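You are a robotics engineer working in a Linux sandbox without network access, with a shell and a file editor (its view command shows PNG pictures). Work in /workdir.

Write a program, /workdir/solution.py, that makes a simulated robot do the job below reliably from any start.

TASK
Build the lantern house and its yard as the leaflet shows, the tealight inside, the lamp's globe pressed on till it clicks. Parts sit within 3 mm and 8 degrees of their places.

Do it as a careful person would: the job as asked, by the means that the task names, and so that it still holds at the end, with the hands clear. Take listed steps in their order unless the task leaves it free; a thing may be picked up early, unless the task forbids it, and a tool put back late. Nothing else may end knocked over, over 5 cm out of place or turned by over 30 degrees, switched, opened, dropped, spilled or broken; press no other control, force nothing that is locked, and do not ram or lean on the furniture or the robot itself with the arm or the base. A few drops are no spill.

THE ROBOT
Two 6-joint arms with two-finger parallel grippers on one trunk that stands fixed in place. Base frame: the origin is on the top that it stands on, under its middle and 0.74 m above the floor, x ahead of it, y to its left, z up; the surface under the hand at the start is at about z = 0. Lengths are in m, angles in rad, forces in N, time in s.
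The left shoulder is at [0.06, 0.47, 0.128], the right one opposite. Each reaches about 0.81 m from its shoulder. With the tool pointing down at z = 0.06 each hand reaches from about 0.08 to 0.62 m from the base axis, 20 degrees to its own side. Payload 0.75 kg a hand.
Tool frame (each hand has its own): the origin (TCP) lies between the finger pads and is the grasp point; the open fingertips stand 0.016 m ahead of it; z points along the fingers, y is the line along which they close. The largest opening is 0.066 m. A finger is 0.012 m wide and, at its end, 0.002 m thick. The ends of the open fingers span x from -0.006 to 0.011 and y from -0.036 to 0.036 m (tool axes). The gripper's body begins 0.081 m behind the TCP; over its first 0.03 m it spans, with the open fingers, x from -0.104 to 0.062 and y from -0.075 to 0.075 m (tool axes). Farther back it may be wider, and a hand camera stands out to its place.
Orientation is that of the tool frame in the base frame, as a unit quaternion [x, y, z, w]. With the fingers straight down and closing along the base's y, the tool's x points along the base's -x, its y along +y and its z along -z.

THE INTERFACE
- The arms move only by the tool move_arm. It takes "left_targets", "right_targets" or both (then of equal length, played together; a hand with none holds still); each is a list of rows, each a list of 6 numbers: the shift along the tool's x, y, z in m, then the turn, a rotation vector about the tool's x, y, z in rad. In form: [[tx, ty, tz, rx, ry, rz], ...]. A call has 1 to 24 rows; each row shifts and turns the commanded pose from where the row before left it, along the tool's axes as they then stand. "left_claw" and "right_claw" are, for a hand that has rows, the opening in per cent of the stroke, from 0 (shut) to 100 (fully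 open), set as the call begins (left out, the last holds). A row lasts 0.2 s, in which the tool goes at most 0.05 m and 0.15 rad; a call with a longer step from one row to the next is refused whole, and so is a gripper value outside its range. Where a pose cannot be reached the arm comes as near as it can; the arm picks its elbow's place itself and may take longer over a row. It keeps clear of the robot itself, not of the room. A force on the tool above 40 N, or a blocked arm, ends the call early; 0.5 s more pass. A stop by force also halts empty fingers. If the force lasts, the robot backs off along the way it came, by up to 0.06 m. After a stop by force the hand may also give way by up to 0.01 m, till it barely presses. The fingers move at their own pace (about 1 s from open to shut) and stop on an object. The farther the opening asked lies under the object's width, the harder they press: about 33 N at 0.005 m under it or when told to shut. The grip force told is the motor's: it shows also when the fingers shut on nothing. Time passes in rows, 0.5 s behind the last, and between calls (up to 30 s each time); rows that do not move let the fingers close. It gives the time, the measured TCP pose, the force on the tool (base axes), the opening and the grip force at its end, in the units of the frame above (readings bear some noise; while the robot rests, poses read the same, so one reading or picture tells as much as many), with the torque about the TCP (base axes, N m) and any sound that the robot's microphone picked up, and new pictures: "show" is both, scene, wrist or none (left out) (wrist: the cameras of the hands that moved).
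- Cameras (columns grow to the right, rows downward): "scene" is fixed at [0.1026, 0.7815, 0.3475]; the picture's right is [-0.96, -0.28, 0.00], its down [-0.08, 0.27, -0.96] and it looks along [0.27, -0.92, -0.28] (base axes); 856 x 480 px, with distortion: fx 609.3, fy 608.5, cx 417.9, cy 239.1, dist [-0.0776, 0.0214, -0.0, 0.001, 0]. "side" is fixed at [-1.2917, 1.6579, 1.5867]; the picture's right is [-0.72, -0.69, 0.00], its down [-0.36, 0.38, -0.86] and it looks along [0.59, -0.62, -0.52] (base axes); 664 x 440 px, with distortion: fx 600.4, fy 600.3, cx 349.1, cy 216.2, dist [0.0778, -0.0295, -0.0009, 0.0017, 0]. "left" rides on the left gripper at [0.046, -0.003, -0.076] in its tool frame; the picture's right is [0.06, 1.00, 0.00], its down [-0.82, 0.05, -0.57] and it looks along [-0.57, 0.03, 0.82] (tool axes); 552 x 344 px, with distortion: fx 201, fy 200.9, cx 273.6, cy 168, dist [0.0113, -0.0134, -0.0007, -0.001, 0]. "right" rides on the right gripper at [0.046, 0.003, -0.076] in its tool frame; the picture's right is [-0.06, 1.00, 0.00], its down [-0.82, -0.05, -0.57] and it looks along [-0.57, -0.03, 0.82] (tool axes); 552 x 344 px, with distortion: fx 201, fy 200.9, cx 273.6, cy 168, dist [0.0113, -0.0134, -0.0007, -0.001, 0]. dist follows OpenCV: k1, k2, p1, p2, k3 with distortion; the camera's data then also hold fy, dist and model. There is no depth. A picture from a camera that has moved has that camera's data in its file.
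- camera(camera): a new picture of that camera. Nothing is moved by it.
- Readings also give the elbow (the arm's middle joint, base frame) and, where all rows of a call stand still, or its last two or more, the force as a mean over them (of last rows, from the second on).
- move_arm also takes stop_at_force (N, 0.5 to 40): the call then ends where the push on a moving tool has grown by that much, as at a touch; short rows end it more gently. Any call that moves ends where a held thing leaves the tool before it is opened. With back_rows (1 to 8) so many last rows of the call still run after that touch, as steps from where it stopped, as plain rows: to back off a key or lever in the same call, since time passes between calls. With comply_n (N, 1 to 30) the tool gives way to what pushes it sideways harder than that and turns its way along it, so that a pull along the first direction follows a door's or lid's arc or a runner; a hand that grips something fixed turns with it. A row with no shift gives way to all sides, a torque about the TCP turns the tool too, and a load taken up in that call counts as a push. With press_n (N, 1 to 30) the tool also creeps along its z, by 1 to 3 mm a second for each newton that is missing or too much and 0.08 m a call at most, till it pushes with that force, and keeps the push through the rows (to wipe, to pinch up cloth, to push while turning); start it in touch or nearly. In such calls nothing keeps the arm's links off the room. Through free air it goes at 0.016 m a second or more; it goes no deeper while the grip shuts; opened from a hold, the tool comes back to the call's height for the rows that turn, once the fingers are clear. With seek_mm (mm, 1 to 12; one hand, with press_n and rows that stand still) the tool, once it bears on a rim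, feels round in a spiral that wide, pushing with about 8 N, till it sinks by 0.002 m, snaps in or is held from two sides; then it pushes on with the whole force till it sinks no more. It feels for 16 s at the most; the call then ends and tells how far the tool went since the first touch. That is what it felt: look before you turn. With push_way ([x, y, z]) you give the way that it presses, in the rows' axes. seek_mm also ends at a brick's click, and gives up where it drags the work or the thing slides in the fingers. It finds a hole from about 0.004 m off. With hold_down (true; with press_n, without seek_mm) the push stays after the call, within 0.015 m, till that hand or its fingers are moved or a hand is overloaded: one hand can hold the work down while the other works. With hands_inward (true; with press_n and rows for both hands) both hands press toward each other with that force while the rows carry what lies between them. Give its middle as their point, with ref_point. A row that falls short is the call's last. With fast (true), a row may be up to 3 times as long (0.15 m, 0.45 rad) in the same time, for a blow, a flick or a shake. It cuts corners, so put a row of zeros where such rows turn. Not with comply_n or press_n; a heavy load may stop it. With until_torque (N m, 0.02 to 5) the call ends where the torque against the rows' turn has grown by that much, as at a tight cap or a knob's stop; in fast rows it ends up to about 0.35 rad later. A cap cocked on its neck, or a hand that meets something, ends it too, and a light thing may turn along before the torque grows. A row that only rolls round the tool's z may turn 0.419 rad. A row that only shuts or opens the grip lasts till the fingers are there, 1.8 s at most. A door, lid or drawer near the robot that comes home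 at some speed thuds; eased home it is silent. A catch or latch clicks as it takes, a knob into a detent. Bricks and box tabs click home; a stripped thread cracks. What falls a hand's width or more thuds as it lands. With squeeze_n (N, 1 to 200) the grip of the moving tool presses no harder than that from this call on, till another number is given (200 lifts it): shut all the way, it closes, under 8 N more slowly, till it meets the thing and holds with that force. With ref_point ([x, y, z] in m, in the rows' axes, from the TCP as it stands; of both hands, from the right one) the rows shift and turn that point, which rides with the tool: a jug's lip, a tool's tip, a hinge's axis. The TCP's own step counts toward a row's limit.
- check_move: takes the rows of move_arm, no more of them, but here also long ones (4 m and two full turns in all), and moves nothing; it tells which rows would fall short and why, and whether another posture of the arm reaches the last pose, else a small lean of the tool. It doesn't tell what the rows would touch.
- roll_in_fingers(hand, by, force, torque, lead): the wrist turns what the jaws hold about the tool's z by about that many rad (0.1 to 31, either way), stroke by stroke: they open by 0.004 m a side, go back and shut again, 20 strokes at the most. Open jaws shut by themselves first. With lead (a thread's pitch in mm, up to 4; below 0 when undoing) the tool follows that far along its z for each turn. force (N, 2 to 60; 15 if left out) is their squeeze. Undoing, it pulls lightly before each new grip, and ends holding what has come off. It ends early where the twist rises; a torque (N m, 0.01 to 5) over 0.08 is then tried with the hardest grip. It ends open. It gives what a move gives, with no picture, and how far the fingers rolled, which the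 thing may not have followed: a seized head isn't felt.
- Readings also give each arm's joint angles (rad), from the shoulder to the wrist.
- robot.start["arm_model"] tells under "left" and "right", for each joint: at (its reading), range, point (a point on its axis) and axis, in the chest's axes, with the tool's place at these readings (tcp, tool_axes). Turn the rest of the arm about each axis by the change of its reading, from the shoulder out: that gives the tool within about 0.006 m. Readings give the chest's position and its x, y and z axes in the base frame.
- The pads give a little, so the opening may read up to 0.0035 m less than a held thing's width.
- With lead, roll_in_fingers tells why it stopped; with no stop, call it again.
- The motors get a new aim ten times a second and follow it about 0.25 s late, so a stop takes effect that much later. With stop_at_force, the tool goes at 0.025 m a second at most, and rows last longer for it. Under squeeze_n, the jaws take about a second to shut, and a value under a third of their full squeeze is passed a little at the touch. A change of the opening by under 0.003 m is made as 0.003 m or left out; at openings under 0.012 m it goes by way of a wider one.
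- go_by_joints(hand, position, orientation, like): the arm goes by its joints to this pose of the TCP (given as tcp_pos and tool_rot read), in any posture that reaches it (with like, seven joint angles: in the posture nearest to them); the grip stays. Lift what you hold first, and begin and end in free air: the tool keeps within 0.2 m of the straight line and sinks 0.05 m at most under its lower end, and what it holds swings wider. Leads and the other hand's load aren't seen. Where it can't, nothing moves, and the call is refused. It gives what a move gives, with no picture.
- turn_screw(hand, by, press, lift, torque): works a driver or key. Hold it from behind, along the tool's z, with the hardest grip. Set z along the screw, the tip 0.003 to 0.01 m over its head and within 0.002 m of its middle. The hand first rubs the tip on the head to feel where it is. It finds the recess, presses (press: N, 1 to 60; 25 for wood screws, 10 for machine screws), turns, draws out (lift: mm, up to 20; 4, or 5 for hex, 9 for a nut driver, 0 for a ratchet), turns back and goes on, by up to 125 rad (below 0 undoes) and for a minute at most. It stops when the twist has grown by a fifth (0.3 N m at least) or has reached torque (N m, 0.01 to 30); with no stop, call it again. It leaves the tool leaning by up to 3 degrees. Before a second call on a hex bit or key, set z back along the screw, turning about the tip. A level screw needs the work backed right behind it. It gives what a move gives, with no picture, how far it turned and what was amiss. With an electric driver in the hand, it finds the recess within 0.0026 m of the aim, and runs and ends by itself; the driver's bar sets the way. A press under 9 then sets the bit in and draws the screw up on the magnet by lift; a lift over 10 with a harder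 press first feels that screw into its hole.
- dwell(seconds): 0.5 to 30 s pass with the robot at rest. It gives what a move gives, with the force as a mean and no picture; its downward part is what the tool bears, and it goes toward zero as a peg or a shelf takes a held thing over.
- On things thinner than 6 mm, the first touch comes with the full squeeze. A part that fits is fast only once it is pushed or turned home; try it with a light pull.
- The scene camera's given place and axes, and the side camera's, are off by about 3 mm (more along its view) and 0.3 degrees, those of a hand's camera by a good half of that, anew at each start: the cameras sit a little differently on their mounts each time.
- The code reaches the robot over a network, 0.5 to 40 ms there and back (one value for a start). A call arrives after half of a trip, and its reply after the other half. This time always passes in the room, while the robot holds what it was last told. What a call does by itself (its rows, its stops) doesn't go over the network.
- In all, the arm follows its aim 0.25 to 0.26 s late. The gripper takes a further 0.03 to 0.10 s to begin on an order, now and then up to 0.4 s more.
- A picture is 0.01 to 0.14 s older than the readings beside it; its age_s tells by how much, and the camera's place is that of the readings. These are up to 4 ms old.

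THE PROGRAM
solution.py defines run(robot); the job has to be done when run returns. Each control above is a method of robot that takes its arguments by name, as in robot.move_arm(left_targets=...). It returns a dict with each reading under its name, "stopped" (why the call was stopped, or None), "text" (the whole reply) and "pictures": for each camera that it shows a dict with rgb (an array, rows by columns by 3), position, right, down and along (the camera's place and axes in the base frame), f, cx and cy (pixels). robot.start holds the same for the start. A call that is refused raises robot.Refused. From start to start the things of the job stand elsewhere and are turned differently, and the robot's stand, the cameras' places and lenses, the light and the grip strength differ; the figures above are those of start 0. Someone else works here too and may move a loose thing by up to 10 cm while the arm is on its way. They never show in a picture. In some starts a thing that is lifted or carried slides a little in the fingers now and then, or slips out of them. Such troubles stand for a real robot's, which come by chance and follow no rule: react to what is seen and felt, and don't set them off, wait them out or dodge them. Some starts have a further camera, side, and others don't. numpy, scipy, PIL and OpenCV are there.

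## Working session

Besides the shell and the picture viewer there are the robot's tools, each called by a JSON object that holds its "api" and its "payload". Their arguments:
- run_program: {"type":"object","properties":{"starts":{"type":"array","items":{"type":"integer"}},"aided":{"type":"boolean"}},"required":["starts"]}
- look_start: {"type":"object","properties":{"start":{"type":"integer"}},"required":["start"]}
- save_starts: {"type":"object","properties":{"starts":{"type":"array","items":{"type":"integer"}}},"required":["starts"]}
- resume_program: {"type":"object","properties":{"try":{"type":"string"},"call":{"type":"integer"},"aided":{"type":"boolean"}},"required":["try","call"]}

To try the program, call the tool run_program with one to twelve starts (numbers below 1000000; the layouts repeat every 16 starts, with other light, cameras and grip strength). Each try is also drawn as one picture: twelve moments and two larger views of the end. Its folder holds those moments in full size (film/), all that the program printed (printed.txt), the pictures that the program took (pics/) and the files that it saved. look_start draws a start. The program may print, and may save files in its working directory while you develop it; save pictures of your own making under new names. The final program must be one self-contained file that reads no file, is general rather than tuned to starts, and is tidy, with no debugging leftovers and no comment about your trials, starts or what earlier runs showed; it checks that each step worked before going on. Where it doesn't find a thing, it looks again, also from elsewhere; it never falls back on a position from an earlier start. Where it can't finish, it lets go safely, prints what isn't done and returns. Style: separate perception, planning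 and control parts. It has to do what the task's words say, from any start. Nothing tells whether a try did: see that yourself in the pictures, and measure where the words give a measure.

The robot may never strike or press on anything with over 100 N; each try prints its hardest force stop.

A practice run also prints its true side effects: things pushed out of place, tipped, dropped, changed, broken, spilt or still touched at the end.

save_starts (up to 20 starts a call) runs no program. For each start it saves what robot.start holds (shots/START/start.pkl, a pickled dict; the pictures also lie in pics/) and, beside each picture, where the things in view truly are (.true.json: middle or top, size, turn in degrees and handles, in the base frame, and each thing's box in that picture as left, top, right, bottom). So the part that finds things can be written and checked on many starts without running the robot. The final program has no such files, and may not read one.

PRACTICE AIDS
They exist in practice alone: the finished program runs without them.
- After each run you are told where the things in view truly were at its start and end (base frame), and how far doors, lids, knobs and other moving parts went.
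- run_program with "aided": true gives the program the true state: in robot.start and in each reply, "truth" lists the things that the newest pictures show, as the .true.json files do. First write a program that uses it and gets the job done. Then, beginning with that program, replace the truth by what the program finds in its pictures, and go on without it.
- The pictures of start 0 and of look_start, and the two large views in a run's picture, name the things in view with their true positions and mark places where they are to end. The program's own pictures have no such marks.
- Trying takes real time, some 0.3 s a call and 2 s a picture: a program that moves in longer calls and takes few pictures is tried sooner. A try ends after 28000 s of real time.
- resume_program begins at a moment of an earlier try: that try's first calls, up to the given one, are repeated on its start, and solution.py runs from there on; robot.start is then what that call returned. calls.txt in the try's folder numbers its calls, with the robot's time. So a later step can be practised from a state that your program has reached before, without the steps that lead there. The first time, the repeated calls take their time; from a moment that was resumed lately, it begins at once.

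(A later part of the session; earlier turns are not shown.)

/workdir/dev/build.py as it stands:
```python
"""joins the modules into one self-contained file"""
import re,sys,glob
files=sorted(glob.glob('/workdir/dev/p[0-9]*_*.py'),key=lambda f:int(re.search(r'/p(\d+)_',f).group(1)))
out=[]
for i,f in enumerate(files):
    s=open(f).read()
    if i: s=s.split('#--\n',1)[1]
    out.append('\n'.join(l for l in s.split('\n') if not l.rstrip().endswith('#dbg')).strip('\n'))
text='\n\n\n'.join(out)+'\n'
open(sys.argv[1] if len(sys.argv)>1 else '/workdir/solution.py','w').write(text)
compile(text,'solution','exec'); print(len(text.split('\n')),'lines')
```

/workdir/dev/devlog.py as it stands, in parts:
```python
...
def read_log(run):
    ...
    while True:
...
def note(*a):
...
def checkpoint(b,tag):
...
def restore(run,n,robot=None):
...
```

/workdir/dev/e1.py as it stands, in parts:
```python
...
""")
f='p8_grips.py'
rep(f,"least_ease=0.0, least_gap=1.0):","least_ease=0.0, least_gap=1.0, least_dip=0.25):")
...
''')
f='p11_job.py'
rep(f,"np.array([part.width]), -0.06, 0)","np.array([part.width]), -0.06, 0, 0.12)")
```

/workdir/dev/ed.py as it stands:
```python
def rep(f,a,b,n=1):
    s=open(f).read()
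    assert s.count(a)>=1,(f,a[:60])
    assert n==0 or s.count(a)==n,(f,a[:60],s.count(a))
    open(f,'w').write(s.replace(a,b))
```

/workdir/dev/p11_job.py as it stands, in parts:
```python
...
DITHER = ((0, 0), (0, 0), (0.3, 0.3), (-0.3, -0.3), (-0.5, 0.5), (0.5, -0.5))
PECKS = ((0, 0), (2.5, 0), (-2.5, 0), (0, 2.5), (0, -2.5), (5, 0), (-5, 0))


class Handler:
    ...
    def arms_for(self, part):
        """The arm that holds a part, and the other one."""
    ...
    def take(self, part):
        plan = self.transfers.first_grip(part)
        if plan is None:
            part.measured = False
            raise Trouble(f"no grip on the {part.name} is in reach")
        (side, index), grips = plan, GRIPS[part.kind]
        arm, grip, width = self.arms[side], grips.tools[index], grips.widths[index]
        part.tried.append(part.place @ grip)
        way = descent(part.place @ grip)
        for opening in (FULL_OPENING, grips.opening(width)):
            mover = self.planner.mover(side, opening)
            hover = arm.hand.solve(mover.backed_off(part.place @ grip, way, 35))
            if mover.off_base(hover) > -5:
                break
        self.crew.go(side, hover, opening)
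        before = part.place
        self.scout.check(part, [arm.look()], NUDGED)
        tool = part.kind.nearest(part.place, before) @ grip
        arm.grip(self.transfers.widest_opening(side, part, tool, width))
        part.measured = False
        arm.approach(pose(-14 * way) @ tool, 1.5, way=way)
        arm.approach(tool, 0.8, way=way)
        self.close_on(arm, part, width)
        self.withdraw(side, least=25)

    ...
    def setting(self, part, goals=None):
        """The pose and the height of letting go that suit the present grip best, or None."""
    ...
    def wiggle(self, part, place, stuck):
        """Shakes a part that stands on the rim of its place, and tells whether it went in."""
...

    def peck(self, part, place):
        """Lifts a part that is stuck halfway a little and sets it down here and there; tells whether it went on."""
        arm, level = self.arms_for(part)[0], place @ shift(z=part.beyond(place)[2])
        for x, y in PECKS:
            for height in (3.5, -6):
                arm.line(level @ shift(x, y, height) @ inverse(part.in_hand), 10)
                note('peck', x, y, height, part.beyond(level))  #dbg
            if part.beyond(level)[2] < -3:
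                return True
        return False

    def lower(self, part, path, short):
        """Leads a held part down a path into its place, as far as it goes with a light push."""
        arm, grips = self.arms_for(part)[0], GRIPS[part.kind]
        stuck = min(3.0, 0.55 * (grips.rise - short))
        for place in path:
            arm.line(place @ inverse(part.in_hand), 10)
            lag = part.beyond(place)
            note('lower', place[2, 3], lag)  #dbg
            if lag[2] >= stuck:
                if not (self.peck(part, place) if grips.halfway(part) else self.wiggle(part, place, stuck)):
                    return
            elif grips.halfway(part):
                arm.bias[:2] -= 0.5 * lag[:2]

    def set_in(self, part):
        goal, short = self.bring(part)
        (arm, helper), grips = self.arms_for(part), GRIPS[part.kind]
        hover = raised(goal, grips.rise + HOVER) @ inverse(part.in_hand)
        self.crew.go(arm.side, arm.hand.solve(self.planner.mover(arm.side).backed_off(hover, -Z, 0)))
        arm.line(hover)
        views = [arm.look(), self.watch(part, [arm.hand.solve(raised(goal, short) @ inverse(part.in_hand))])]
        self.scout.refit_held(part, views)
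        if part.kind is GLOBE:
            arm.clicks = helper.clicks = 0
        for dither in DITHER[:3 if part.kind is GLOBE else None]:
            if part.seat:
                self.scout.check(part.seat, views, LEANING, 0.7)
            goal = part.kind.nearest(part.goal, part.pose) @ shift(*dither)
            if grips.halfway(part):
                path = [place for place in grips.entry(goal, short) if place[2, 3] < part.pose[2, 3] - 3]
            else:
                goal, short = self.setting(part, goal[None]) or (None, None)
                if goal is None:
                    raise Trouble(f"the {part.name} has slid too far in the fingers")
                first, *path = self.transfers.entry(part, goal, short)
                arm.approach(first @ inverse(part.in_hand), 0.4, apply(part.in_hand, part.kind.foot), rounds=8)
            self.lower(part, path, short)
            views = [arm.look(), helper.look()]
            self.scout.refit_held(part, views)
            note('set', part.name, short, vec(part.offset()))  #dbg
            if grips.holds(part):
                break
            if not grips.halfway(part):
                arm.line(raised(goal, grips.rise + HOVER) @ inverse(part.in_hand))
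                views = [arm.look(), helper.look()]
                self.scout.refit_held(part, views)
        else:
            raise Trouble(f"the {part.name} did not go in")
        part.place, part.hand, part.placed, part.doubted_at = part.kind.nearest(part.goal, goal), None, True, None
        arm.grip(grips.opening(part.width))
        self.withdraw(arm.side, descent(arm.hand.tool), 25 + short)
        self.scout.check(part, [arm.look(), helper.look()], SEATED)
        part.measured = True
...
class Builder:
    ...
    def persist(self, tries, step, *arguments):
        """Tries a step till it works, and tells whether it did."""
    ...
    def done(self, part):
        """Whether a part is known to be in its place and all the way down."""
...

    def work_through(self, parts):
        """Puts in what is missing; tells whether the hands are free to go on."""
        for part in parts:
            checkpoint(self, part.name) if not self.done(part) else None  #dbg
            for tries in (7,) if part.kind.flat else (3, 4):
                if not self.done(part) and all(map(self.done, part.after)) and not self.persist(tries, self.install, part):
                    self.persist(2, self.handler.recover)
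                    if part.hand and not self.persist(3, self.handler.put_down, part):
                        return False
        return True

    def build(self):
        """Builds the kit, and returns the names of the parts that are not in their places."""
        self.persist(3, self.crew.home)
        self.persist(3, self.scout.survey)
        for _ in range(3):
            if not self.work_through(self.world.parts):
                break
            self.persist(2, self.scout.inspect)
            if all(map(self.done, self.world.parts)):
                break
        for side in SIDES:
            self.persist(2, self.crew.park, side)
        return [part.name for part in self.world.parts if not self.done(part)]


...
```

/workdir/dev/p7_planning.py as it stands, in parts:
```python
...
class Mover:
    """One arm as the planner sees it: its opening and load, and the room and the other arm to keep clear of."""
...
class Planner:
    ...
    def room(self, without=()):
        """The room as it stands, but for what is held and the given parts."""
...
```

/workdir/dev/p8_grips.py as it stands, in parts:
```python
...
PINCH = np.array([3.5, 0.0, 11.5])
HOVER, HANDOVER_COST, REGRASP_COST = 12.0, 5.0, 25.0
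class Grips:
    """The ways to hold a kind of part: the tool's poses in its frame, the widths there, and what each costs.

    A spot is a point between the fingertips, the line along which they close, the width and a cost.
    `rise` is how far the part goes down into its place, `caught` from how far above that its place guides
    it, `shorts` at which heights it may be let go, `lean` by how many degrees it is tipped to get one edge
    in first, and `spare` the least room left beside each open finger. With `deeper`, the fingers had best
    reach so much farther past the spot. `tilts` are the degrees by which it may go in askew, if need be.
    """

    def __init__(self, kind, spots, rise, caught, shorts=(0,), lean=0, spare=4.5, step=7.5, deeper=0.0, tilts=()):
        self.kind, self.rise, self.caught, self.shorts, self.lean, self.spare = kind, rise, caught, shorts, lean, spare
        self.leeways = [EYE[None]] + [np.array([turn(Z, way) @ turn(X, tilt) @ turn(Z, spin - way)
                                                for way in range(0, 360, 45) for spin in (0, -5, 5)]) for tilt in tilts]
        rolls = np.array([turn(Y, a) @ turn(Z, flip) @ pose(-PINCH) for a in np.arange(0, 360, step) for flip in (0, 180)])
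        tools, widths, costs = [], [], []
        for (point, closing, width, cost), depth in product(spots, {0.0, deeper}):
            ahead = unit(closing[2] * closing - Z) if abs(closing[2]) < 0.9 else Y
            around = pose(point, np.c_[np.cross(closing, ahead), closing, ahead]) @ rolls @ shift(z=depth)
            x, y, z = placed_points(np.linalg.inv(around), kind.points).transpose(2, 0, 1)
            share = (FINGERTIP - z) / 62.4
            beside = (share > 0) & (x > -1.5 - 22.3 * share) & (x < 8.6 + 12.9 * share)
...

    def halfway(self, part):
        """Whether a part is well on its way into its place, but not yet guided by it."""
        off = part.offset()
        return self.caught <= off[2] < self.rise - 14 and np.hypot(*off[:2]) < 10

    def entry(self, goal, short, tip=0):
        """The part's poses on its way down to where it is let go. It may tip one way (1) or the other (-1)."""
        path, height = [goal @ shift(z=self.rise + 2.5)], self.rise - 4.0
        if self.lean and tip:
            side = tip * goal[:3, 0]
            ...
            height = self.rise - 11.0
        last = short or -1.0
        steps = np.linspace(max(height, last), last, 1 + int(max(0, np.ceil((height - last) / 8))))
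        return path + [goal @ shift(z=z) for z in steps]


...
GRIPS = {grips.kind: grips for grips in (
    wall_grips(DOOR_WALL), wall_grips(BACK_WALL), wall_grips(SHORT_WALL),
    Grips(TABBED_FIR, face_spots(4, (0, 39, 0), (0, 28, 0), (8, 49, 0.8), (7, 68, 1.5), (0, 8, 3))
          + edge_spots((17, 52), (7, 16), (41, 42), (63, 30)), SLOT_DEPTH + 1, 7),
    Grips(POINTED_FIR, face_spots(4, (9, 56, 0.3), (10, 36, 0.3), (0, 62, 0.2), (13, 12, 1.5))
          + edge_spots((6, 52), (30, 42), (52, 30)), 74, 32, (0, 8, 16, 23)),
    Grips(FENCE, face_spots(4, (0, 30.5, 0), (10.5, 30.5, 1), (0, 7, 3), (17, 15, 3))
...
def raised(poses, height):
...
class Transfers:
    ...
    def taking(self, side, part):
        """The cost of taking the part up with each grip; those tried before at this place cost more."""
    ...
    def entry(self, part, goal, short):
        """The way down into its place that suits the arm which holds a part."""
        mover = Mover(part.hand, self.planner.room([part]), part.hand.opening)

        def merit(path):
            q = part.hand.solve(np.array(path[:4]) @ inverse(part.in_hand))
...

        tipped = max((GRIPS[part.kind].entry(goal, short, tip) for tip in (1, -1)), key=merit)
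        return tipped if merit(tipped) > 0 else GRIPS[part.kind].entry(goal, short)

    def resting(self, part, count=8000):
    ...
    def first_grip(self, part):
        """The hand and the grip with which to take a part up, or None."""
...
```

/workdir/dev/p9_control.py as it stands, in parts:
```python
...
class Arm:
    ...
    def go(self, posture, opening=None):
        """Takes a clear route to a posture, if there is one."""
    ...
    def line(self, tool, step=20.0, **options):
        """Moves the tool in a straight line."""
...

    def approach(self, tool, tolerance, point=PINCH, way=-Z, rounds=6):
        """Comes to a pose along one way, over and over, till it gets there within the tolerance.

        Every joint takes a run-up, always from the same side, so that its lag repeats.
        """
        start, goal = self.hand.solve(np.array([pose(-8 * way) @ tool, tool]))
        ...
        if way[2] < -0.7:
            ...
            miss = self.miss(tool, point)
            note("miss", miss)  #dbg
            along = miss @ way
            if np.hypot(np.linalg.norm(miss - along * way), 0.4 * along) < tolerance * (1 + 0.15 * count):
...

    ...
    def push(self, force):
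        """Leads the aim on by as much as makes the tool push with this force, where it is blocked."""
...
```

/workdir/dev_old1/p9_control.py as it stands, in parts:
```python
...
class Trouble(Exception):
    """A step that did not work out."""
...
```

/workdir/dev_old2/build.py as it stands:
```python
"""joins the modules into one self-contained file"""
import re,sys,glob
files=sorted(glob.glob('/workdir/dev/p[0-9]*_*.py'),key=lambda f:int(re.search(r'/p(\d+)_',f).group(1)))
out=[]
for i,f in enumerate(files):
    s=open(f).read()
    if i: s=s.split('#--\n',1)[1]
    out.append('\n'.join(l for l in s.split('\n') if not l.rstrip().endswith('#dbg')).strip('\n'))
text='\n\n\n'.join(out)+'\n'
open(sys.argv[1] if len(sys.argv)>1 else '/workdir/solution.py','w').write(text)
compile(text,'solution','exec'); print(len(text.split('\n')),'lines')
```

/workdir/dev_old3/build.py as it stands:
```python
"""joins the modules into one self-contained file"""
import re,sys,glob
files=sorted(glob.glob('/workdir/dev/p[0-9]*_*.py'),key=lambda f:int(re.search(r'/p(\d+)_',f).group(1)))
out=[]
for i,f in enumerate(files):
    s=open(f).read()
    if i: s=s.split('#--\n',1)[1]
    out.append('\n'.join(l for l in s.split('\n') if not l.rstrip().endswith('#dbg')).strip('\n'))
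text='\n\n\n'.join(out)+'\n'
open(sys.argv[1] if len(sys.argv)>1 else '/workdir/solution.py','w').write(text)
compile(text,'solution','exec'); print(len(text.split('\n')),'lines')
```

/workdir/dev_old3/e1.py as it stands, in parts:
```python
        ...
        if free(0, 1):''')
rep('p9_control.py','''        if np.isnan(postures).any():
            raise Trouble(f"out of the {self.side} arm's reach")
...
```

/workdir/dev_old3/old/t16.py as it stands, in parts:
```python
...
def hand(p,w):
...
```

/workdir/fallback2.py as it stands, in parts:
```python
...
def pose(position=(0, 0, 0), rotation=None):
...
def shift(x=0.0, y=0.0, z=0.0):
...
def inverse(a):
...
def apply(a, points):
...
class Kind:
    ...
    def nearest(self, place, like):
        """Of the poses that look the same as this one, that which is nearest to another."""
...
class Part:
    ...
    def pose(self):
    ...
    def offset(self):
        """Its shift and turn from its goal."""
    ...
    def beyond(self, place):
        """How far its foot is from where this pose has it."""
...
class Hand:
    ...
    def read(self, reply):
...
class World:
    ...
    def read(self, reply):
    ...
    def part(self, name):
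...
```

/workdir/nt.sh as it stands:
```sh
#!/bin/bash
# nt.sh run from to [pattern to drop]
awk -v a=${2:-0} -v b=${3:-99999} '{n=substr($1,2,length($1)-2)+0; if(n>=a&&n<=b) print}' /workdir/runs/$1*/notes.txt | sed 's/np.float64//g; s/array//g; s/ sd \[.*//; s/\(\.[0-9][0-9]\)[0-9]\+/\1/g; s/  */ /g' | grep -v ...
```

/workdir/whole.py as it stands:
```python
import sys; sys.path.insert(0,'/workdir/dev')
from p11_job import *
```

```bash
cd /workdir; grep EXP runs/038_start178/notes.txt | sed 's/\(\.[0-9]\)[0-9]\+/\1/g; s/  */ /g; s/EXP //' | cut -c1-190
```

```text
[379] hover m 0.9 pointed [-0.1, -3.6, 86.1, -1.0, 0.4, -0.3] | slot bottom in pointed [ 0.7 4.3 -51.3] top [ 0.5 3.6 -13.3] | tab z -0.3 lean [0.1 0.0]
[385] 4 0 70 [-0.8 -0.5 -0.8 ]
[386] 4 0 62 [-0.5 0.5 0.3 ]
[387] 4 0 54 [-0.8 0.2 -0.2]
[388] 4 0 46 [-1.1 -0.2 0.1]
[389] 4 0 40 [-0.2 0.3 0.6]
[391] at40 m 0.9 pointed [4.4, -0.0, 34.3, 0.1, 0.4, -0.6] | slot bottom in pointed [-4.7 -0.0 0.3] top [-5.3 0.2 38.3] | tab z -0.3 lean [-0.4 0.2]
[392] 4 0 36 [-0.4 -0.5 -1.2]
[393] 4 0 32 [0.5 1.3 2.4]
[394] 4 0 28 [1.9 2.7 6.2]
[396] end m 0.8 pointed [1.6, -2.7, 34.1, 0.0, 1.5, -3.5] | slot bottom in pointed [-4.6 1.5 0.0] top [-8.4 0.6 37.8] | tab z -0.6 lean [-4.2 -1.0]
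[399] hover m 0.9 pointed [6.9, 0.7, 83.4, -0.1, -0.5, 3.3] | slot bottom in pointed [ -5.6 -0.0 -48.7] top [ -3.5 -0.0 -10.8] | tab z -0.3 lean [2.6 0.3]
[401] -3 0 70 [-0.5 -0.0 -0.3]
[402] -3 0 62 [-1.0 0.0 -0.7]
[403] -3 0 54 [-0.9 0.6 0.6]
[404] -3 0 46 [-1.5 0.4 0.2]
[405] -3 0 40 [-1.3 0.6 -0.4]
[407] at40 m 0.9 pointed [-0.1, -0.3, 38.9, -0.3, 3.0, 0.7] | slot bottom in pointed [ 2.1 0.2 -4.1] top [ 1.9 -0.0 33.8] | tab z -0.2 lean [ 2.7 -0.0]
[408] -3 0 36 [-0.8 0.5 -0.5]
[409] -3 0 32 [-0.1 1.0 3.0]
[410] -3 0 28 [2.6 2.3 6.9]
[412] end m 0.9 pointed [-4.3, -1.3, 34.5, -0.2, 3.1, -0.6] | slot bottom in pointed [ 2.2 0.8 -0.0] top [-1.7 0.2 37.7] | tab z -0.6 lean [-2.7 -0.6 ]
[415] hover m 0.9 pointed [0.2, 0.8, 77.7, -0.3, 2.2, 1.0] | slot bottom in pointed [ 1.3 -0.6 -43.2] top [-0.1 -0.8 -5.3] | tab z -0.5 lean [0.1 0.0]
[419] 0 3 70 [-0.2 0.3 0.1]
[420] 0 3 62 [-0.6 0.0 -0.5]
[421] 0 3 54 [-0.8 0.3 -1.3]
[422] 0 3 46 [ 0.2 0.2 -1.2]
[423] 0 3 40 [-0.2 -0.0 -1.8]
[425] at40 m 0.9 pointed [-0.3, 4.0, 36.6, 0.6, 0.6, 0.5] | slot bottom in pointed [ 0.1 -4.0 -2.2] top [-0.1 -3.3 35.7] | tab z -0.6 lean [0.1 0.3]
[426] 0 3 36 [1.1 2.1 1.0]
[427] 0 3 32 [2.2 3.2 4.5 ]
[428] 0 3 28 [3.0 4.0 8.3]
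[430] end m 0.9 pointed [-1.4, 0.8, 36.2, -0.5, -0.2, -0.1] | slot bottom in pointed [ 0.4 -2.1 -1.9] top [-0.1 -3.5 36.0] | tab z -0.7 lean [-1.0 -1.6 ]
[433] hover m 0.9 pointed [0.9, 3.6, 82.6, -0.0, 0.6, 0.0] | slot bottom in pointed [ -0.2 -3.6 -48.2] top [ -0.5 -3.5 -10.2] | tab z -0.6 lean [0.1 0.1]
[437] 6.5 0 70 [0.3 0.1 0.4]
[438] 6.5 0 62 [ 0.0 0.2 -0.2]
[439] 6.5 0 54 [0.2 0.5 0.4]
[440] 6.5 0 46 [ 0.4 1.1 -0.2]
[441] 6.5 0 40 [ 0.2 1.0 -0. ]
[443] at40 m 0.9 pointed [6.2, -1.2, 38.9, 0.1, 0.5, -0.8] | slot bottom in pointed [-5.9 0.5 -4.2] top [-6.2 0.1 33.7] | tab z -0.3 lean [ 0.1 -0.6]
[444] 6.5 0 36 [-0.0 1.1 -0.9]
[445] 6.5 0 32 [2.0 2.8 2.5]
[446] 6.5 0 28 [3.3 4. 6.5]
[448] end m 0.8 pointed [3.2, -1.4, 33.9, 1.1, 1.0, 0.3] | slot bottom in pointed [-6.7 0.3 0.1] top [-10.8 0.1 37.9] | tab z -0.5 lean [-5.1 -1.4]
[451] hover m 0.9 pointed [8.6, -2.2, 83.4, -1.0, 0.6, -0.2] | slot bottom in pointed [ -7.7 2.9 -48.7] top [ -8.1 2.1 -10.7] | tab z -0.3 lean [ 0.0 -0.0]
[456] 3 1.5 70 [-0.0 -0.1 0.1]
[457] 3 1.5 62 [0.4 0.2 0.3]
[458] 3 1.5 54 [0.5 0.4 0.1]
[459] 3 1.5 46 [ 0.5 0.6 -0.3]
[460] 3 1.5 40 [ 0.1 0.2 -0.6 ]
[462] at40 m 0.9 pointed [2.8, 0.9, 38.7, -0.1, 0.7, -0.2] | slot bottom in pointed [-2.5 -0.2 -4.1] top [-3.0 0.3 33.8] | tab z -0.3 lean [0.0 1.0]
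[463] 3 1.5 36 [ 0.0 0.2 -0.6]
[464] 3 1.5 32 [1.5 1.1 3.0]
[465] 3 1.5 28 [4.2 2.6 6.1]
[467] end m 0.9 pointed [-1.2, -0.4, 33.7, -0.3, 1.5, -0.2] | slot bottom in pointed [-2.7 0.2 0.1] top [-7.5 -0.1 37.8] | tab z -0.8 lean [-5.6 -0.1]
[470] hover m 0.9 pointed [5.6, 1.9, 83.7, 0.3, 0.5, 0.9] | slot bottom in pointed [ -3.3 -2.2 -49.2] top [ -2.0 -1.9 -11.2] | tab z -0.5 lean [2.5 0.1]
[473] 0 0 70 [-0.4 -0.1 -0.6]
[474] 0 0 62 [-0.5 0.5 -0.7]
[475] 0 0 54 [-0.7 -0.0 -0.5]
[476] 0 0 46 [-1.1 0.2 -0.8]
[477] 0 0 40 [-0.5 0.8 -0.5]
[479] at40 m 0.9 pointed [2.3, -1.3, 38.8, -0.4, 2.8, -1.1] | slot bottom in pointed [-0.1 1.2 -4.1] top [-0.0 1.1 33.8] | tab z -0.2 lean [2.9 0.1]
[480] 0 0 36 [-0.2 0.0 -1.7 ]
[481] 0 0 32 [-0.6 -0.5 -1.5]
[482] 0 0 28 [-0.3 -0.1 0.2]
[483] 0 0 24 [ 0.2 -1.3 -0.4]
[484] 0 0 20 [ 0.3 -0.8 -0.3]
[486] end m 0.9 pointed [0.9, 1.4, 18.1, 0.3, 3.1, 0.2] | slot bottom in pointed [ 0.1 -0.7 16.9] top [ 0.0 0.0 54.9] | tab z 0.1 lean [3.0 0.8]
[489] last m 0.9 pointed [2.8, 0.8, 82.8, 0.0, 2.5, 0.2] | slot bottom in pointed [ 1.6 -0.8 -48.1] top [ 2.2 -0.5 -10.1] | tab z -0.3 lean [3.4 0.2]
```

```bash
cd /workdir/dev; cat > t52.py <<'E'
from devlog import *
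import glob,re
rows=[]
for d in sorted(glob.glob('../runs/03[367]_*')):
    run=d.split('/')[-1]; names={}
    for l in open(d+'/notes.txt'):
        m=re.match(r'\[(\d+)\] closed (.*) ([\d.]+) ([\d.]+)$',l.strip())
        if m: names[int(m[1])]=m[2]
    calls=[(kw,r) for name,kw,r,t in read_log(run) if name=='move_arm']
    for i,(kw,r) in enumerate(calls):
        for s in ('left','right'):
            if kw.get(s+'_claw')==0.0 and len(kw[s+'_targets'])==3:
                j=i-1
                while s+'_claw' not in calls[j][0] and i-j<16: j-=1
                z0=calls[i-1][1][s+'_tcp_pos'][2]
                F=[(c[1][s+'_tcp_pos'][2]-z0,np.array(c[1][s+'_wrist_force'])) for c in calls[j+1:i]]
                up=[f for dz,f in F if dz>0.006]
                if up: rows.append((F[-1][1][2]-up[-1][2],np.linalg.norm(F[-1][1]-up[-1]),F[-1][1][2],np.linalg.norm(r[s+'_wrist_force']),run,i+1,names.get(i+1)))
rows.sort(key=lambda r:-r[0]); print(len(rows),np.percentile([r[0] for r in rows],[1,10,50,90,97,99]))
for r in rows[:16]: print('%.1f %.1f %.1f %.1f'%r[:4],*r[4:])
E
python3 t52.py
```

```text
544 [-2.4  -1.    0.    1.1   3.24  7.9 ]
32.4 32.6 35.9 31.1 033_start120 705 globe
15.5 18.0 21.6 4.4 037_start182 578 None
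13.0 13.2 18.0 11.5 037_start185 563 globe
10.0 10.1 14.0 17.5 033_start116 519 globe
8.3 13.2 11.2 12.8 033_start120 746 globe
8.2 8.4 12.9 15.3 036_start167 560 globe
7.5 8.1 12.5 14.3 033_start130 608 globe
6.7 6.8 12.1 12.5 037_start181 582 globe
5.5 5.5 10.0 14.8 037_start179 532 globe
5.2 5.7 12.6 14.9 037_start178 520 globe
4.3 4.5 9.0 10.8 037_start191 611 globe
4.0 4.4 8.4 14.1 033_start115 516 globe
3.8 10.7 4.4 7.4 033_start120 386 tabbed fir half 3
3.6 6.3 4.5 5.1 037_start183 242 tabbed fir half 1
3.6 4.5 8.0 9.6 036_start168 555 globe
3.4 7.5 4.2 9.7 033_start117 152 wall 3
```

```bash
cd /workdir; rm -rf dev_old5; cp -r dev dev_old5; cd dev; python3 - <<'E'
from ed import rep
rep('p9_control.py','''    def approach(self, tool, tolerance, point=PINCH, way=-Z, rounds=6):
        """Comes to a pose along one way, over and over, till it gets there within the tolerance.

        Every joint takes a run-up, always from the same side, so that its lag repeats.
''','''    def approach(self, tool, tolerance, point=PINCH, way=-Z, rounds=6, free=None):
        """Comes to a pose along one way, over and over, till it gets there within the tolerance.

        Every joint takes a run-up, always from the same side, so that its lag repeats.
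        Given the force that is read in `free` air, the tool stays short of the pose rather than press on something.
''')
rep('p9_control.py','''            note("miss", miss)  #dbg
''','''            if free is not None:
                miss += way * np.clip(((free - self.hand.force) @ way - 3) / 2, 0, 4)
            note("miss", miss)  #dbg
''')
rep('p11_job.py','''        arm.approach(tool, 0.8, way=way)
        self.close_on''','''        arm.approach(tool, 0.8, way=way, free=arm.hand.force)
        self.close_on''')

rep('p8_grips.py','''    reach so much farther past the spot. `tilts` are the degrees by which it may go in askew, if need be.
    """

    def __init__(self, kind, spots, rise, caught, shorts=(0,), lean=0, spare=4.5, step=7.5, deeper=0.0, tilts=()):
        self.kind, self.rise, self.caught, self.shorts, self.lean, self.spare = kind, rise, caught, shorts, lean, spare
''','''    reach so much farther past the spot. `tilts` are the degrees by which it may go in askew, if need be.
    `waist` is the height of a second narrow place on its way down.
    """

    def __init__(self, kind, spots, rise, caught, shorts=(0,), lean=0, spare=4.5, step=7.5, deeper=0.0, tilts=(), waist=None):
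        self.kind, self.rise, self.caught, self.shorts, self.lean, self.spare = kind, rise, caught, shorts, lean, spare
        self.waist = waist or rise
''')
rep('p8_grips.py','''    def halfway(self, part):
        """Whether a part is well on its way into its place, but not yet guided by it."""
        off = part.offset()
        return self.caught <= off[2] < self.rise - 14 and np.hypot(*off[:2]) < 10

    def entry(self, goal, short, tip=0):
        """The part's poses on its way down to where it is let go. It may tip one way (1) or the other (-1)."""
        path, height = [goal @ shift(z=self.rise + 2.5)], self.rise - 4.0
''','''    def gate(self, part):
        """The height of the narrow place that a part has to pass next."""
        return self.waist if part.offset()[2] < self.waist + HOVER + 5 else self.rise

    def entry(self, goal, short, gate, tip=0):
        """The part's poses on its way through a narrow place, down to over the next or to where it is let go.

        It may tip one way (1) or the other (-1).
        """
        path, height = [goal @ shift(z=gate + 2.5)], gate - 4.0
''')
rep('p8_grips.py','''        last = short or -1.0
''','''        last = self.waist + HOVER if gate > self.waist else short or -1.0
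''')
rep('p8_grips.py','74, 32, (0, 8, 16, 23)),','74, 30, (0, 8, 16, 23), waist=37),')
rep('p8_grips.py','''        mover = Mover(part.hand, self.planner.room([part]), part.hand.opening)

        def merit''','''        mover, grips = Mover(part.hand, self.planner.room([part]), part.hand.opening), GRIPS[part.kind]

        def merit''')
rep('p8_grips.py','''        tipped = max((GRIPS[part.kind].entry(goal, short, tip) for tip in (1, -1)), key=merit)
        return tipped if merit(tipped) > 0 else GRIPS[part.kind].entry(goal, short)
''','''        straight, *tipped = (grips.entry(goal, short, grips.gate(part), tip) for tip in (0, 1, -1))
        best = max(tipped, key=merit)
        return best if merit(best) > 0 else straight
''')
s=open('p11_job.py').read()
a=s.index('    def peck(self'); b=s.index('    def set_in(self')
s=s[:a]+'''    def lower(self, part, path, short):
        """Leads a held part down a path into its place, as far as it goes with a light push."""
        arm, stuck = self.arms_for(part)[0], min(3.0, 0.55 * (GRIPS[part.kind].rise - short))
        for place in path:
            arm.line(place @ inverse(part.in_hand), 10)
            note('lower', place[2, 3], part.beyond(place))  #dbg
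            if part.beyond(place)[2] >= stuck and not self.wiggle(part, place, stuck):
                return

'''+s[b:]
open('p11_job.py','w').write(s)
rep('p11_job.py','''PECKS = ((0, 0), (2.5, 0), (-2.5, 0), (0, 2.5), (0, -2.5), (5, 0), (-5, 0))
''','')
rep('p11_job.py','''            goal = part.kind.nearest(part.goal, part.pose) @ shift(*dither)
            if grips.halfway(part):
                path = [place for place in grips.entry(goal, short) if place[2, 3] < part.pose[2, 3] - 3]
            else:
                goal, short = self.setting(part, goal[None]) or (None, None)
                if goal is None:
                    raise Trouble(f"the {part.name} has slid too far in the fingers")
                first, *path = self.transfers.entry(part, goal, short)
                arm.approach(first @ inverse(part.in_hand), 0.4, apply(part.in_hand, part.kind.foot), rounds=8)
            self.lower(part, path, short)
''','''            goal = part.kind.nearest(part.goal, part.pose) @ shift(*dither)
            goal, short = self.setting(part, goal[None]) or (None, None)
            if goal is None:
                raise Trouble(f"the {part.name} has slid too far in the fingers")
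            first, *path = self.transfers.entry(part, goal, short)
            arm.approach(first @ inverse(part.in_hand), 0.4, apply(part.in_hand, part.kind.foot), rounds=8)
            self.lower(part, path, short)
''')
rep('p11_job.py','''            if not grips.halfway(part):
                arm.line(raised(goal, grips.rise + HOVER) @ inverse(part.in_hand))
''','''            if part.offset()[2] < grips.gate(part) + HOVER - 4:
                arm.line(goal @ shift(z=grips.gate(part) + HOVER) @ inverse(part.in_hand))
''')
E
grep -n "halfway\|\.entry(" p*.py; sed -n '/def set_in/,/def press/p' p11_job.py
```

```text
p11_job.py:181:            first, *path = self.transfers.entry(part, goal, short)
p8_grips.py:191:        straight, *tipped = (grips.entry(goal, short, grips.gate(part), tip) for tip in (0, 1, -1))
    def set_in(self, part):
        goal, short = self.bring(part)
        (arm, helper), grips = self.arms_for(part), GRIPS[part.kind]
        hover = raised(goal, grips.rise + HOVER) @ inverse(part.in_hand)
        self.crew.go(arm.side, arm.hand.solve(self.planner.mover(arm.side).backed_off(hover, -Z, 0)))
        arm.line(hover)
        views = [arm.look(), self.watch(part, [arm.hand.solve(raised(goal, short) @ inverse(part.in_hand))])]
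        self.scout.refit_held(part, views)
        if part.kind is GLOBE:
            arm.clicks = helper.clicks = 0
        for dither in DITHER[:3 if part.kind is GLOBE else None]:
            if part.seat:
                self.scout.check(part.seat, views, LEANING, 0.7)
            goal = part.kind.nearest(part.goal, part.pose) @ shift(*dither)
            goal, short = self.setting(part, goal[None]) or (None, None)
            if goal is None:
                raise Trouble(f"the {part.name} has slid too far in the fingers")
            first, *path = self.transfers.entry(part, goal, short)
            arm.approach(first @ inverse(part.in_hand), 0.4, apply(part.in_hand, part.kind.foot), rounds=8)
            self.lower(part, path, short)
            views = [arm.look(), helper.look()]
            self.scout.refit_held(part, views)
            note('set', part.name, short, vec(part.offset()))  #dbg
            if grips.holds(part):
                break
            if part.offset()[2] < grips.gate(part) + HOVER - 4:
                arm.line(goal @ shift(z=grips.gate(part) + HOVER) @ inverse(part.in_hand))
                views = [arm.look(), helper.look()]
                self.scout.refit_held(part, views)
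        else:
            raise Trouble(f"the {part.name} did not go in")
        part.place, part.hand, part.placed, part.doubted_at = part.kind.nearest(part.goal, goal), None, True, None
        arm.grip(grips.opening(part.width))
        self.withdraw(arm.side, descent(arm.hand.tool), 25 + short)
        self.scout.check(part, [arm.look(), helper.look()], SEATED)
        part.measured = True
        note('RESULT', part.name, part.error())  #dbg

    def press(self, part):
```

```bash
cd /workdir/dev; python3 - <<'E'
s=open('p11_job.py').read()
a=s.index('    def work_through(self'); b=s.index('    def build(self')
s=s[:a]+'''    def work_through(self, parts):
        """Puts in what is missing, always the leaflet's earliest part first; tells whether the hands are free to go on."""
        turns = {part: [7] if part.kind.flat else [3, 4] for part in parts}
        for _ in range(3 * len(parts)):
            part = next((p for p in parts if turns[p] and not self.done(p) and all(map(self.done, p.after))), None)
            if part is None:
                break
            checkpoint(self, part.name)  #dbg
            if not self.persist(turns[part][0], self.install, part):
                if all(map(self.done, part.after)):
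                    del turns[part][0]
                self.persist(2, self.handler.recover)
                if part.hand and not self.persist(3, self.handler.put_down, part):
                    return False
        return True

'''+s[b:]
open('p11_job.py','w').write(s)
E
cat > t53.py <<'E'
import sys,time
from p11_job import *
b=restore('037_start182',379); p=b.world.parts[5]; print(p.place.round(2), p.middle)
T=b.handler.transfers
for s in SIDES:
    c=T.taking(s,p); print(s,np.isfinite(c).sum(),c.min())
t=time.time(); print(T.first_grip(p),time.time()-t)
E
cd /tmp/w; PYTHONPATH=/workdir/dev:$PYTHONPATH python3 /workdir/dev/t53.py; tail -1 notes.txt
```

```text
[[-0.04  0.   -1.   37.16]
 [ 1.    0.   -0.04 93.16]
 [ 0.   -1.   -0.   27.12]
 [ 0.    0.    0.    1.  ]] [-5.31 91.5  27.02]
left 10 15.723968178814884
right 0 inf
('left', np.int64(1540)) 0.18037843704223633
[0] plan tabbed fir half 1 left 23.45 direct 23.45 [-0. -3. 63.] [ 0.    0.97 -0.26]
```

```bash
cd /workdir; cat dev/hook.py; python3 dev/stub.py 037_start182:313:5:11
```

```text
(no output)
```

{"api": "resume_program", "payload": {"try": "037_start182", "call": 313}}

```text
start 182: the program ran to its end; ended at 1028 s after 149 calls; force stops 0; side effects: none; picture: runs/039_start182/film.png
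truly, at the start (base frame, m): battery tealight middle [0.211, -0.22, 0.027], turned -66.0 degrees; door wall middle [0.264, 0.286, 0.041], turned -90.0 degrees; two window wall middle [0.332, 0.286, 0.041], turned -90.0 degrees; short wall middle [0.4, 0.286, 0.041], turned -90.0 degrees; short wall middle [0.468, 0.286, 0.041], turned -90.0 degrees; picket fence middle [0.264, 0.176, 0.031], turned -90.0 degrees; picket fence middle [0.332, 0.176, 0.031], turned -90.0 degrees; picket fence middle [0.4, 0.176, 0.031], turned -90.0 degrees; tabbed fir half middle [0.334, -0.249, 0.052], turned -90.0 degrees; pointed fir half middle [0.334, -0.354, 0.049], turned -90.0 degrees; tabbed fir half middle [0.402, -0.249, 0.052], turned -90.0 degrees; pointed fir half middle [0.402, -0.354, 0.049], turned -90.0 degrees; tabbed fir half middle [0.47, -0.249, 0.052], turned -90.0 degrees; pointed fir half middle [0.47, -0.354, 0.049], turned -90.0 degrees; lamp post middle [0.254, -0.294, 0.052], turned -90.0 degrees; snowy roof middle [0.185, -0.018, 0.04], turned 169.0 degrees
truly, at the end (base frame, m): battery tealight middle [0.454, -0.034, 0.043], turned 100.0 degrees; door wall middle [0.422, -0.034, 0.057], turned 90.0 degrees; two window wall middle [0.486, -0.034, 0.057], turned 90.0 degrees; short wall middle [0.454, -0.074, 0.057], turned -180.0 degrees; short wall middle [0.454, 0.006, 0.057], turned -179.0 degrees; picket fence middle [0.264, 0.176, 0.031], turned -90.0 degrees; picket fence middle [0.332, 0.176, 0.031], turned -90.0 degrees; picket fence middle [0.4, 0.176, 0.031], turned -90.0 degrees; tabbed fir half middle [0.466, 0.061, 0.056], turned 90.0 degrees; pointed fir half middle [0.466, 0.061, 0.065], turned -1.0 degrees; tabbed fir half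 middle [0.467, -0.129, 0.056], turned 90.0 degrees; pointed fir half middle [0.467, -0.128, 0.065], turned 0.0 degrees; tabbed fir half middle [0.382, -0.129, 0.056], turned -90.0 degrees; pointed fir half middle [0.382, -0.129, 0.065], turned -1.0 degrees; lamp post middle [0.254, -0.294, 0.052], turned -90.0 degrees; snowy roof middle [0.185, -0.018, 0.04], turned 169.0 degrees
```

```bash
cd /workdir; ./nt.sh 039_start182 0 999 'view|stops' | cut -c1-120 | awk '/miss/{m=$0; c++; next} {if(c){print "   x" c, m; c=0}; print}' | head -90
```

```text
[313] ===== pointed fir half 1 1s
[313] plan pointed fir half 1 right 5.87 direct 5.87 [ 9. 0. 56.] [-0.87 0. -0.5 ]
[317] fit pointed fir half 1 m 0.65 n 112 [0.29, 0.55, 0.01, 0.59, 0.1, -2.14]
   x3 [321] miss [0.05 0.32 0.39]
[322] closed pointed fir half 1 3.30 4
[328] fit pointed fir half 1 m 0.91 n 390 [-0.51, 0.0, 0.0, -0.1, -0.03, -0.65]
[328] fit tabbed fir half 1 m 0.85 n 76 [-0.33, 0.35, -0.05, 0.23, -0.84, 1.12]
   x5 [333] miss [-0.15 0.11 0.22]
[334] lower 94.90 [-0.02 0.09 3.77]
[336] wiggled [ 0.64 -1.71 1.82]
[337] lower 87.90 [ 1.22 -0.71 6.17]
[339] wiggled [-0.11 -1.45 -2.71]
[340] lower 80.90 [ 0.7 -0.94 -0.82]
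[341] lower 73.90 [-0.05 0.11 0.17]
[343] fit pointed fir half 1 m 0.52 n 204 [-0.29, -0.19, -2.88, 0.3, 2.39, -0.04]
[343] fit pointed fir half 1 m 0.52 n 206 [-0.31, -0.21, -3.11, 0.32, 2.48, -0.05]
[343] set pointed fir half 1 23 [-2.54, 0.88, 44.11, 1.35, 2.31, 0.19]
[346] fit pointed fir half 1 m 0.82 n 212 [0.11, 0.34, -4.54, -0.6, -5.12, 0.29]
[346] fit tabbed fir half 1 m 0.92 n 201 [0.06, 0.65, -0.37, 2.39, -0.1, 5.14]
   x8 [354] miss [ 1.49 -1.28 -0.86]
[355] lower 57.52 [1.57 0.2 5.28]
[357] wiggled [-0.83 0.38 2.05]
[358] lower 52.53 [1.15 1.77 5.05]
[360] wiggled [-0.03 -0.22 -0.33]
[361] lower 47.53 [ 0.14 0.4 -4.16]
[363] fit pointed fir half 1 m 0.81 n 116 [0.66, -0.19, 0.5, 0.15, -1.76, 0.4]
[363] set pointed fir half 1 23 [1.94, -0.33, 18.55, 1.48, -1.88, 0.35]
[367] fit pointed fir half 1 m 0.71 n 105 [0.16, -0.47, 0.09, -0.58, -1.74, -0.97]
[367] RESULT pointed fir half 1 [1.09 0.4 5.4 ]
[367] ===== pointed fir half 2 225s
[367] plan pointed fir half 2 right 3.08 direct 3.08 [ 0. 0. 62.] [-0.26 0. -0.97]
[370] fit pointed fir half 2 m 0.96 n 67 [1.12, 0.86, 0.04, 0.38, -1.3, 0.35]
   x8 [379] miss [ 0.06 0.98 -0.21]
[380] closed pointed fir half 2 3.30 4
[386] fit pointed fir half 2 m 0.78 n 196 [-0.15, 0.06, -0.2, -0.2, 1.24, 0.24]
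[386] fit tabbed fir half 2 m 0.82 n 93 [-0.17, -0.56, -0.05, 0.76, -0.31, -0.16]
   x5 [391] miss [-0.01 0.29 1.16]
[392] lower 94.76 [ 0.48 -0.38 0.25]
[393] lower 87.77 [-0.14 -0.76 0.06]
[394] lower 80.78 [-0.45 -0.97 0.87]
[395] lower 73.79 [-0.57 -0.79 1.87]
[397] fit pointed fir half 2 m 0.77 n 168 [-0.22, 0.54, 0.02, -0.65, 0.09, -0.8]
[397] set pointed fir half 2 23 [0.69, 1.14, 50.22, -0.05, 0.37, -1.26]
[397] fit tabbed fir half 2 m 0.68 n 57 [0.13, -0.31, 0.0, 0.35, 0.49, 0.34]
   x2 [399] miss [-0.12 0.37 0.51]
[400] lower 57.81 [1.28 0.37 1.22]
[401] lower 52.82 [3.93 0.65 5.45]
[402] wiggled [ 2.13 -0.68 5.83]
[404] wiggled [1.96 0.83 6.25]
[406] fit pointed fir half 2 m 0.78 n 159 [0.56, 0.41, -0.48, 0.31, 0.62, 0.6]
[406] set pointed fir half 2 23 [-2.51, -0.2, 33.77, 0.08, 1.61, 0.71]
[409] fit pointed fir half 2 m 0.77 n 173 [-0.62, 0.14, 0.09, -0.3, -0.54, -0.76]
[409] fit tabbed fir half 2 m 0.88 n 154 [-0.25, 1.77, -0.08, -3.23, -0.24, 0.27]
   x2 [411] miss [-0.18 -0.17 0.33]
[412] lower 57.83 [-0.21 -0.47 0.03]
[413] lower 52.83 [ 0.42 -0.2 -0.17]
[414] lower 47.83 [-0.65 -1.4 -1.16]
[416] fit pointed fir half 2 m 0.81 n 147 [0.89, -0.32, -0.45, 0.43, 0.79, 0.99]
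[416] set pointed fir half 2 23 [1.18, 1.95, 20.88, 0.75, 0.95, 0.73]
[420] fit pointed fir half 2 m 0.71 n 103 [0.23, 0.51, -0.47, -0.42, 0.07, 0.08]
[420] RESULT pointed fir half 2 [0.46 0.63 0.38]
[420] ===== pointed fir half 3 392s
[420] plan pointed fir half 3 right 2.75 direct 2.75 [ 0. 0. 62.] [-0.13 0. -0.99]
[423] fit pointed fir half 3 m 0.97 n 98 [0.09, 0.72, 0.08, 0.47, 0.25, -0.01]
   x5 [429] miss [ 0.33 0.43 -0.01]
[430] closed pointed fir half 3 3.30 4
[436] fit pointed fir half 3 m 0.73 n 207 [0.48, -0.29, -1.0, -0.45, -0.22, -0.01]
[436] fit tabbed fir half 3 m 0.82 n 123 [-0.08, -0.24, -0.0, 0.14, -0.24, 0.37]
   x8 [444] miss [-1.35 0.47 0.41]
[445] lower 95.01 [0.09 0.17 0.2 ]
[446] lower 88.01 [ 0.24 -0.19 -0.3 ]
[447] lower 81.01 [ 1.3 0.79 -0.19]
[448] lower 74.01 [ 0.48 -0.6 0.01]
[450] fit pointed fir half 3 m 0.76 n 177 [-0.43, 0.57, -0.48, -0.3, -0.47, 0.27]
[450] set pointed fir half 3 23 [-0.5, 1.5, 47.82, 0.28, 0.12, -0.01]
[450] fit tabbed fir half 3 m 0.78 n 94 [-0.68, 0.04, -0.1, 0.1, -1.15, -0.23]
   x3 [453] miss [-0.12 -0.11 0.99]
[454] lower 57.90 [ 0.26 -0.11 0.59]
[455] lower 52.90 [ 0.72 -0.67 0.49]
[456] lower 47.90 [ 0.29 -1.43 -0.22]
[458] fit pointed fir half 3 m 0.85 n 181 [-0.46, -0.03, -0.12, -0.19, -0.48, -0.62]
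[458] set pointed fir half 3 23 [-0.31, 1.51, 21.62, 0.28, 0.08, -0.61]
[462] fit pointed fir half 3 m 0.86 n 185 [-0.45, -1.41, -0.36, 1.02, 0.27, -0.72]
[462] RESULT pointed fir half 3 [0.6 0.43 0.61]
```

```bash
cd /workdir; cp whole.py solution.py; python3 dev/build.py /workdir/fallback3.py
```

```text
2579 lines
```

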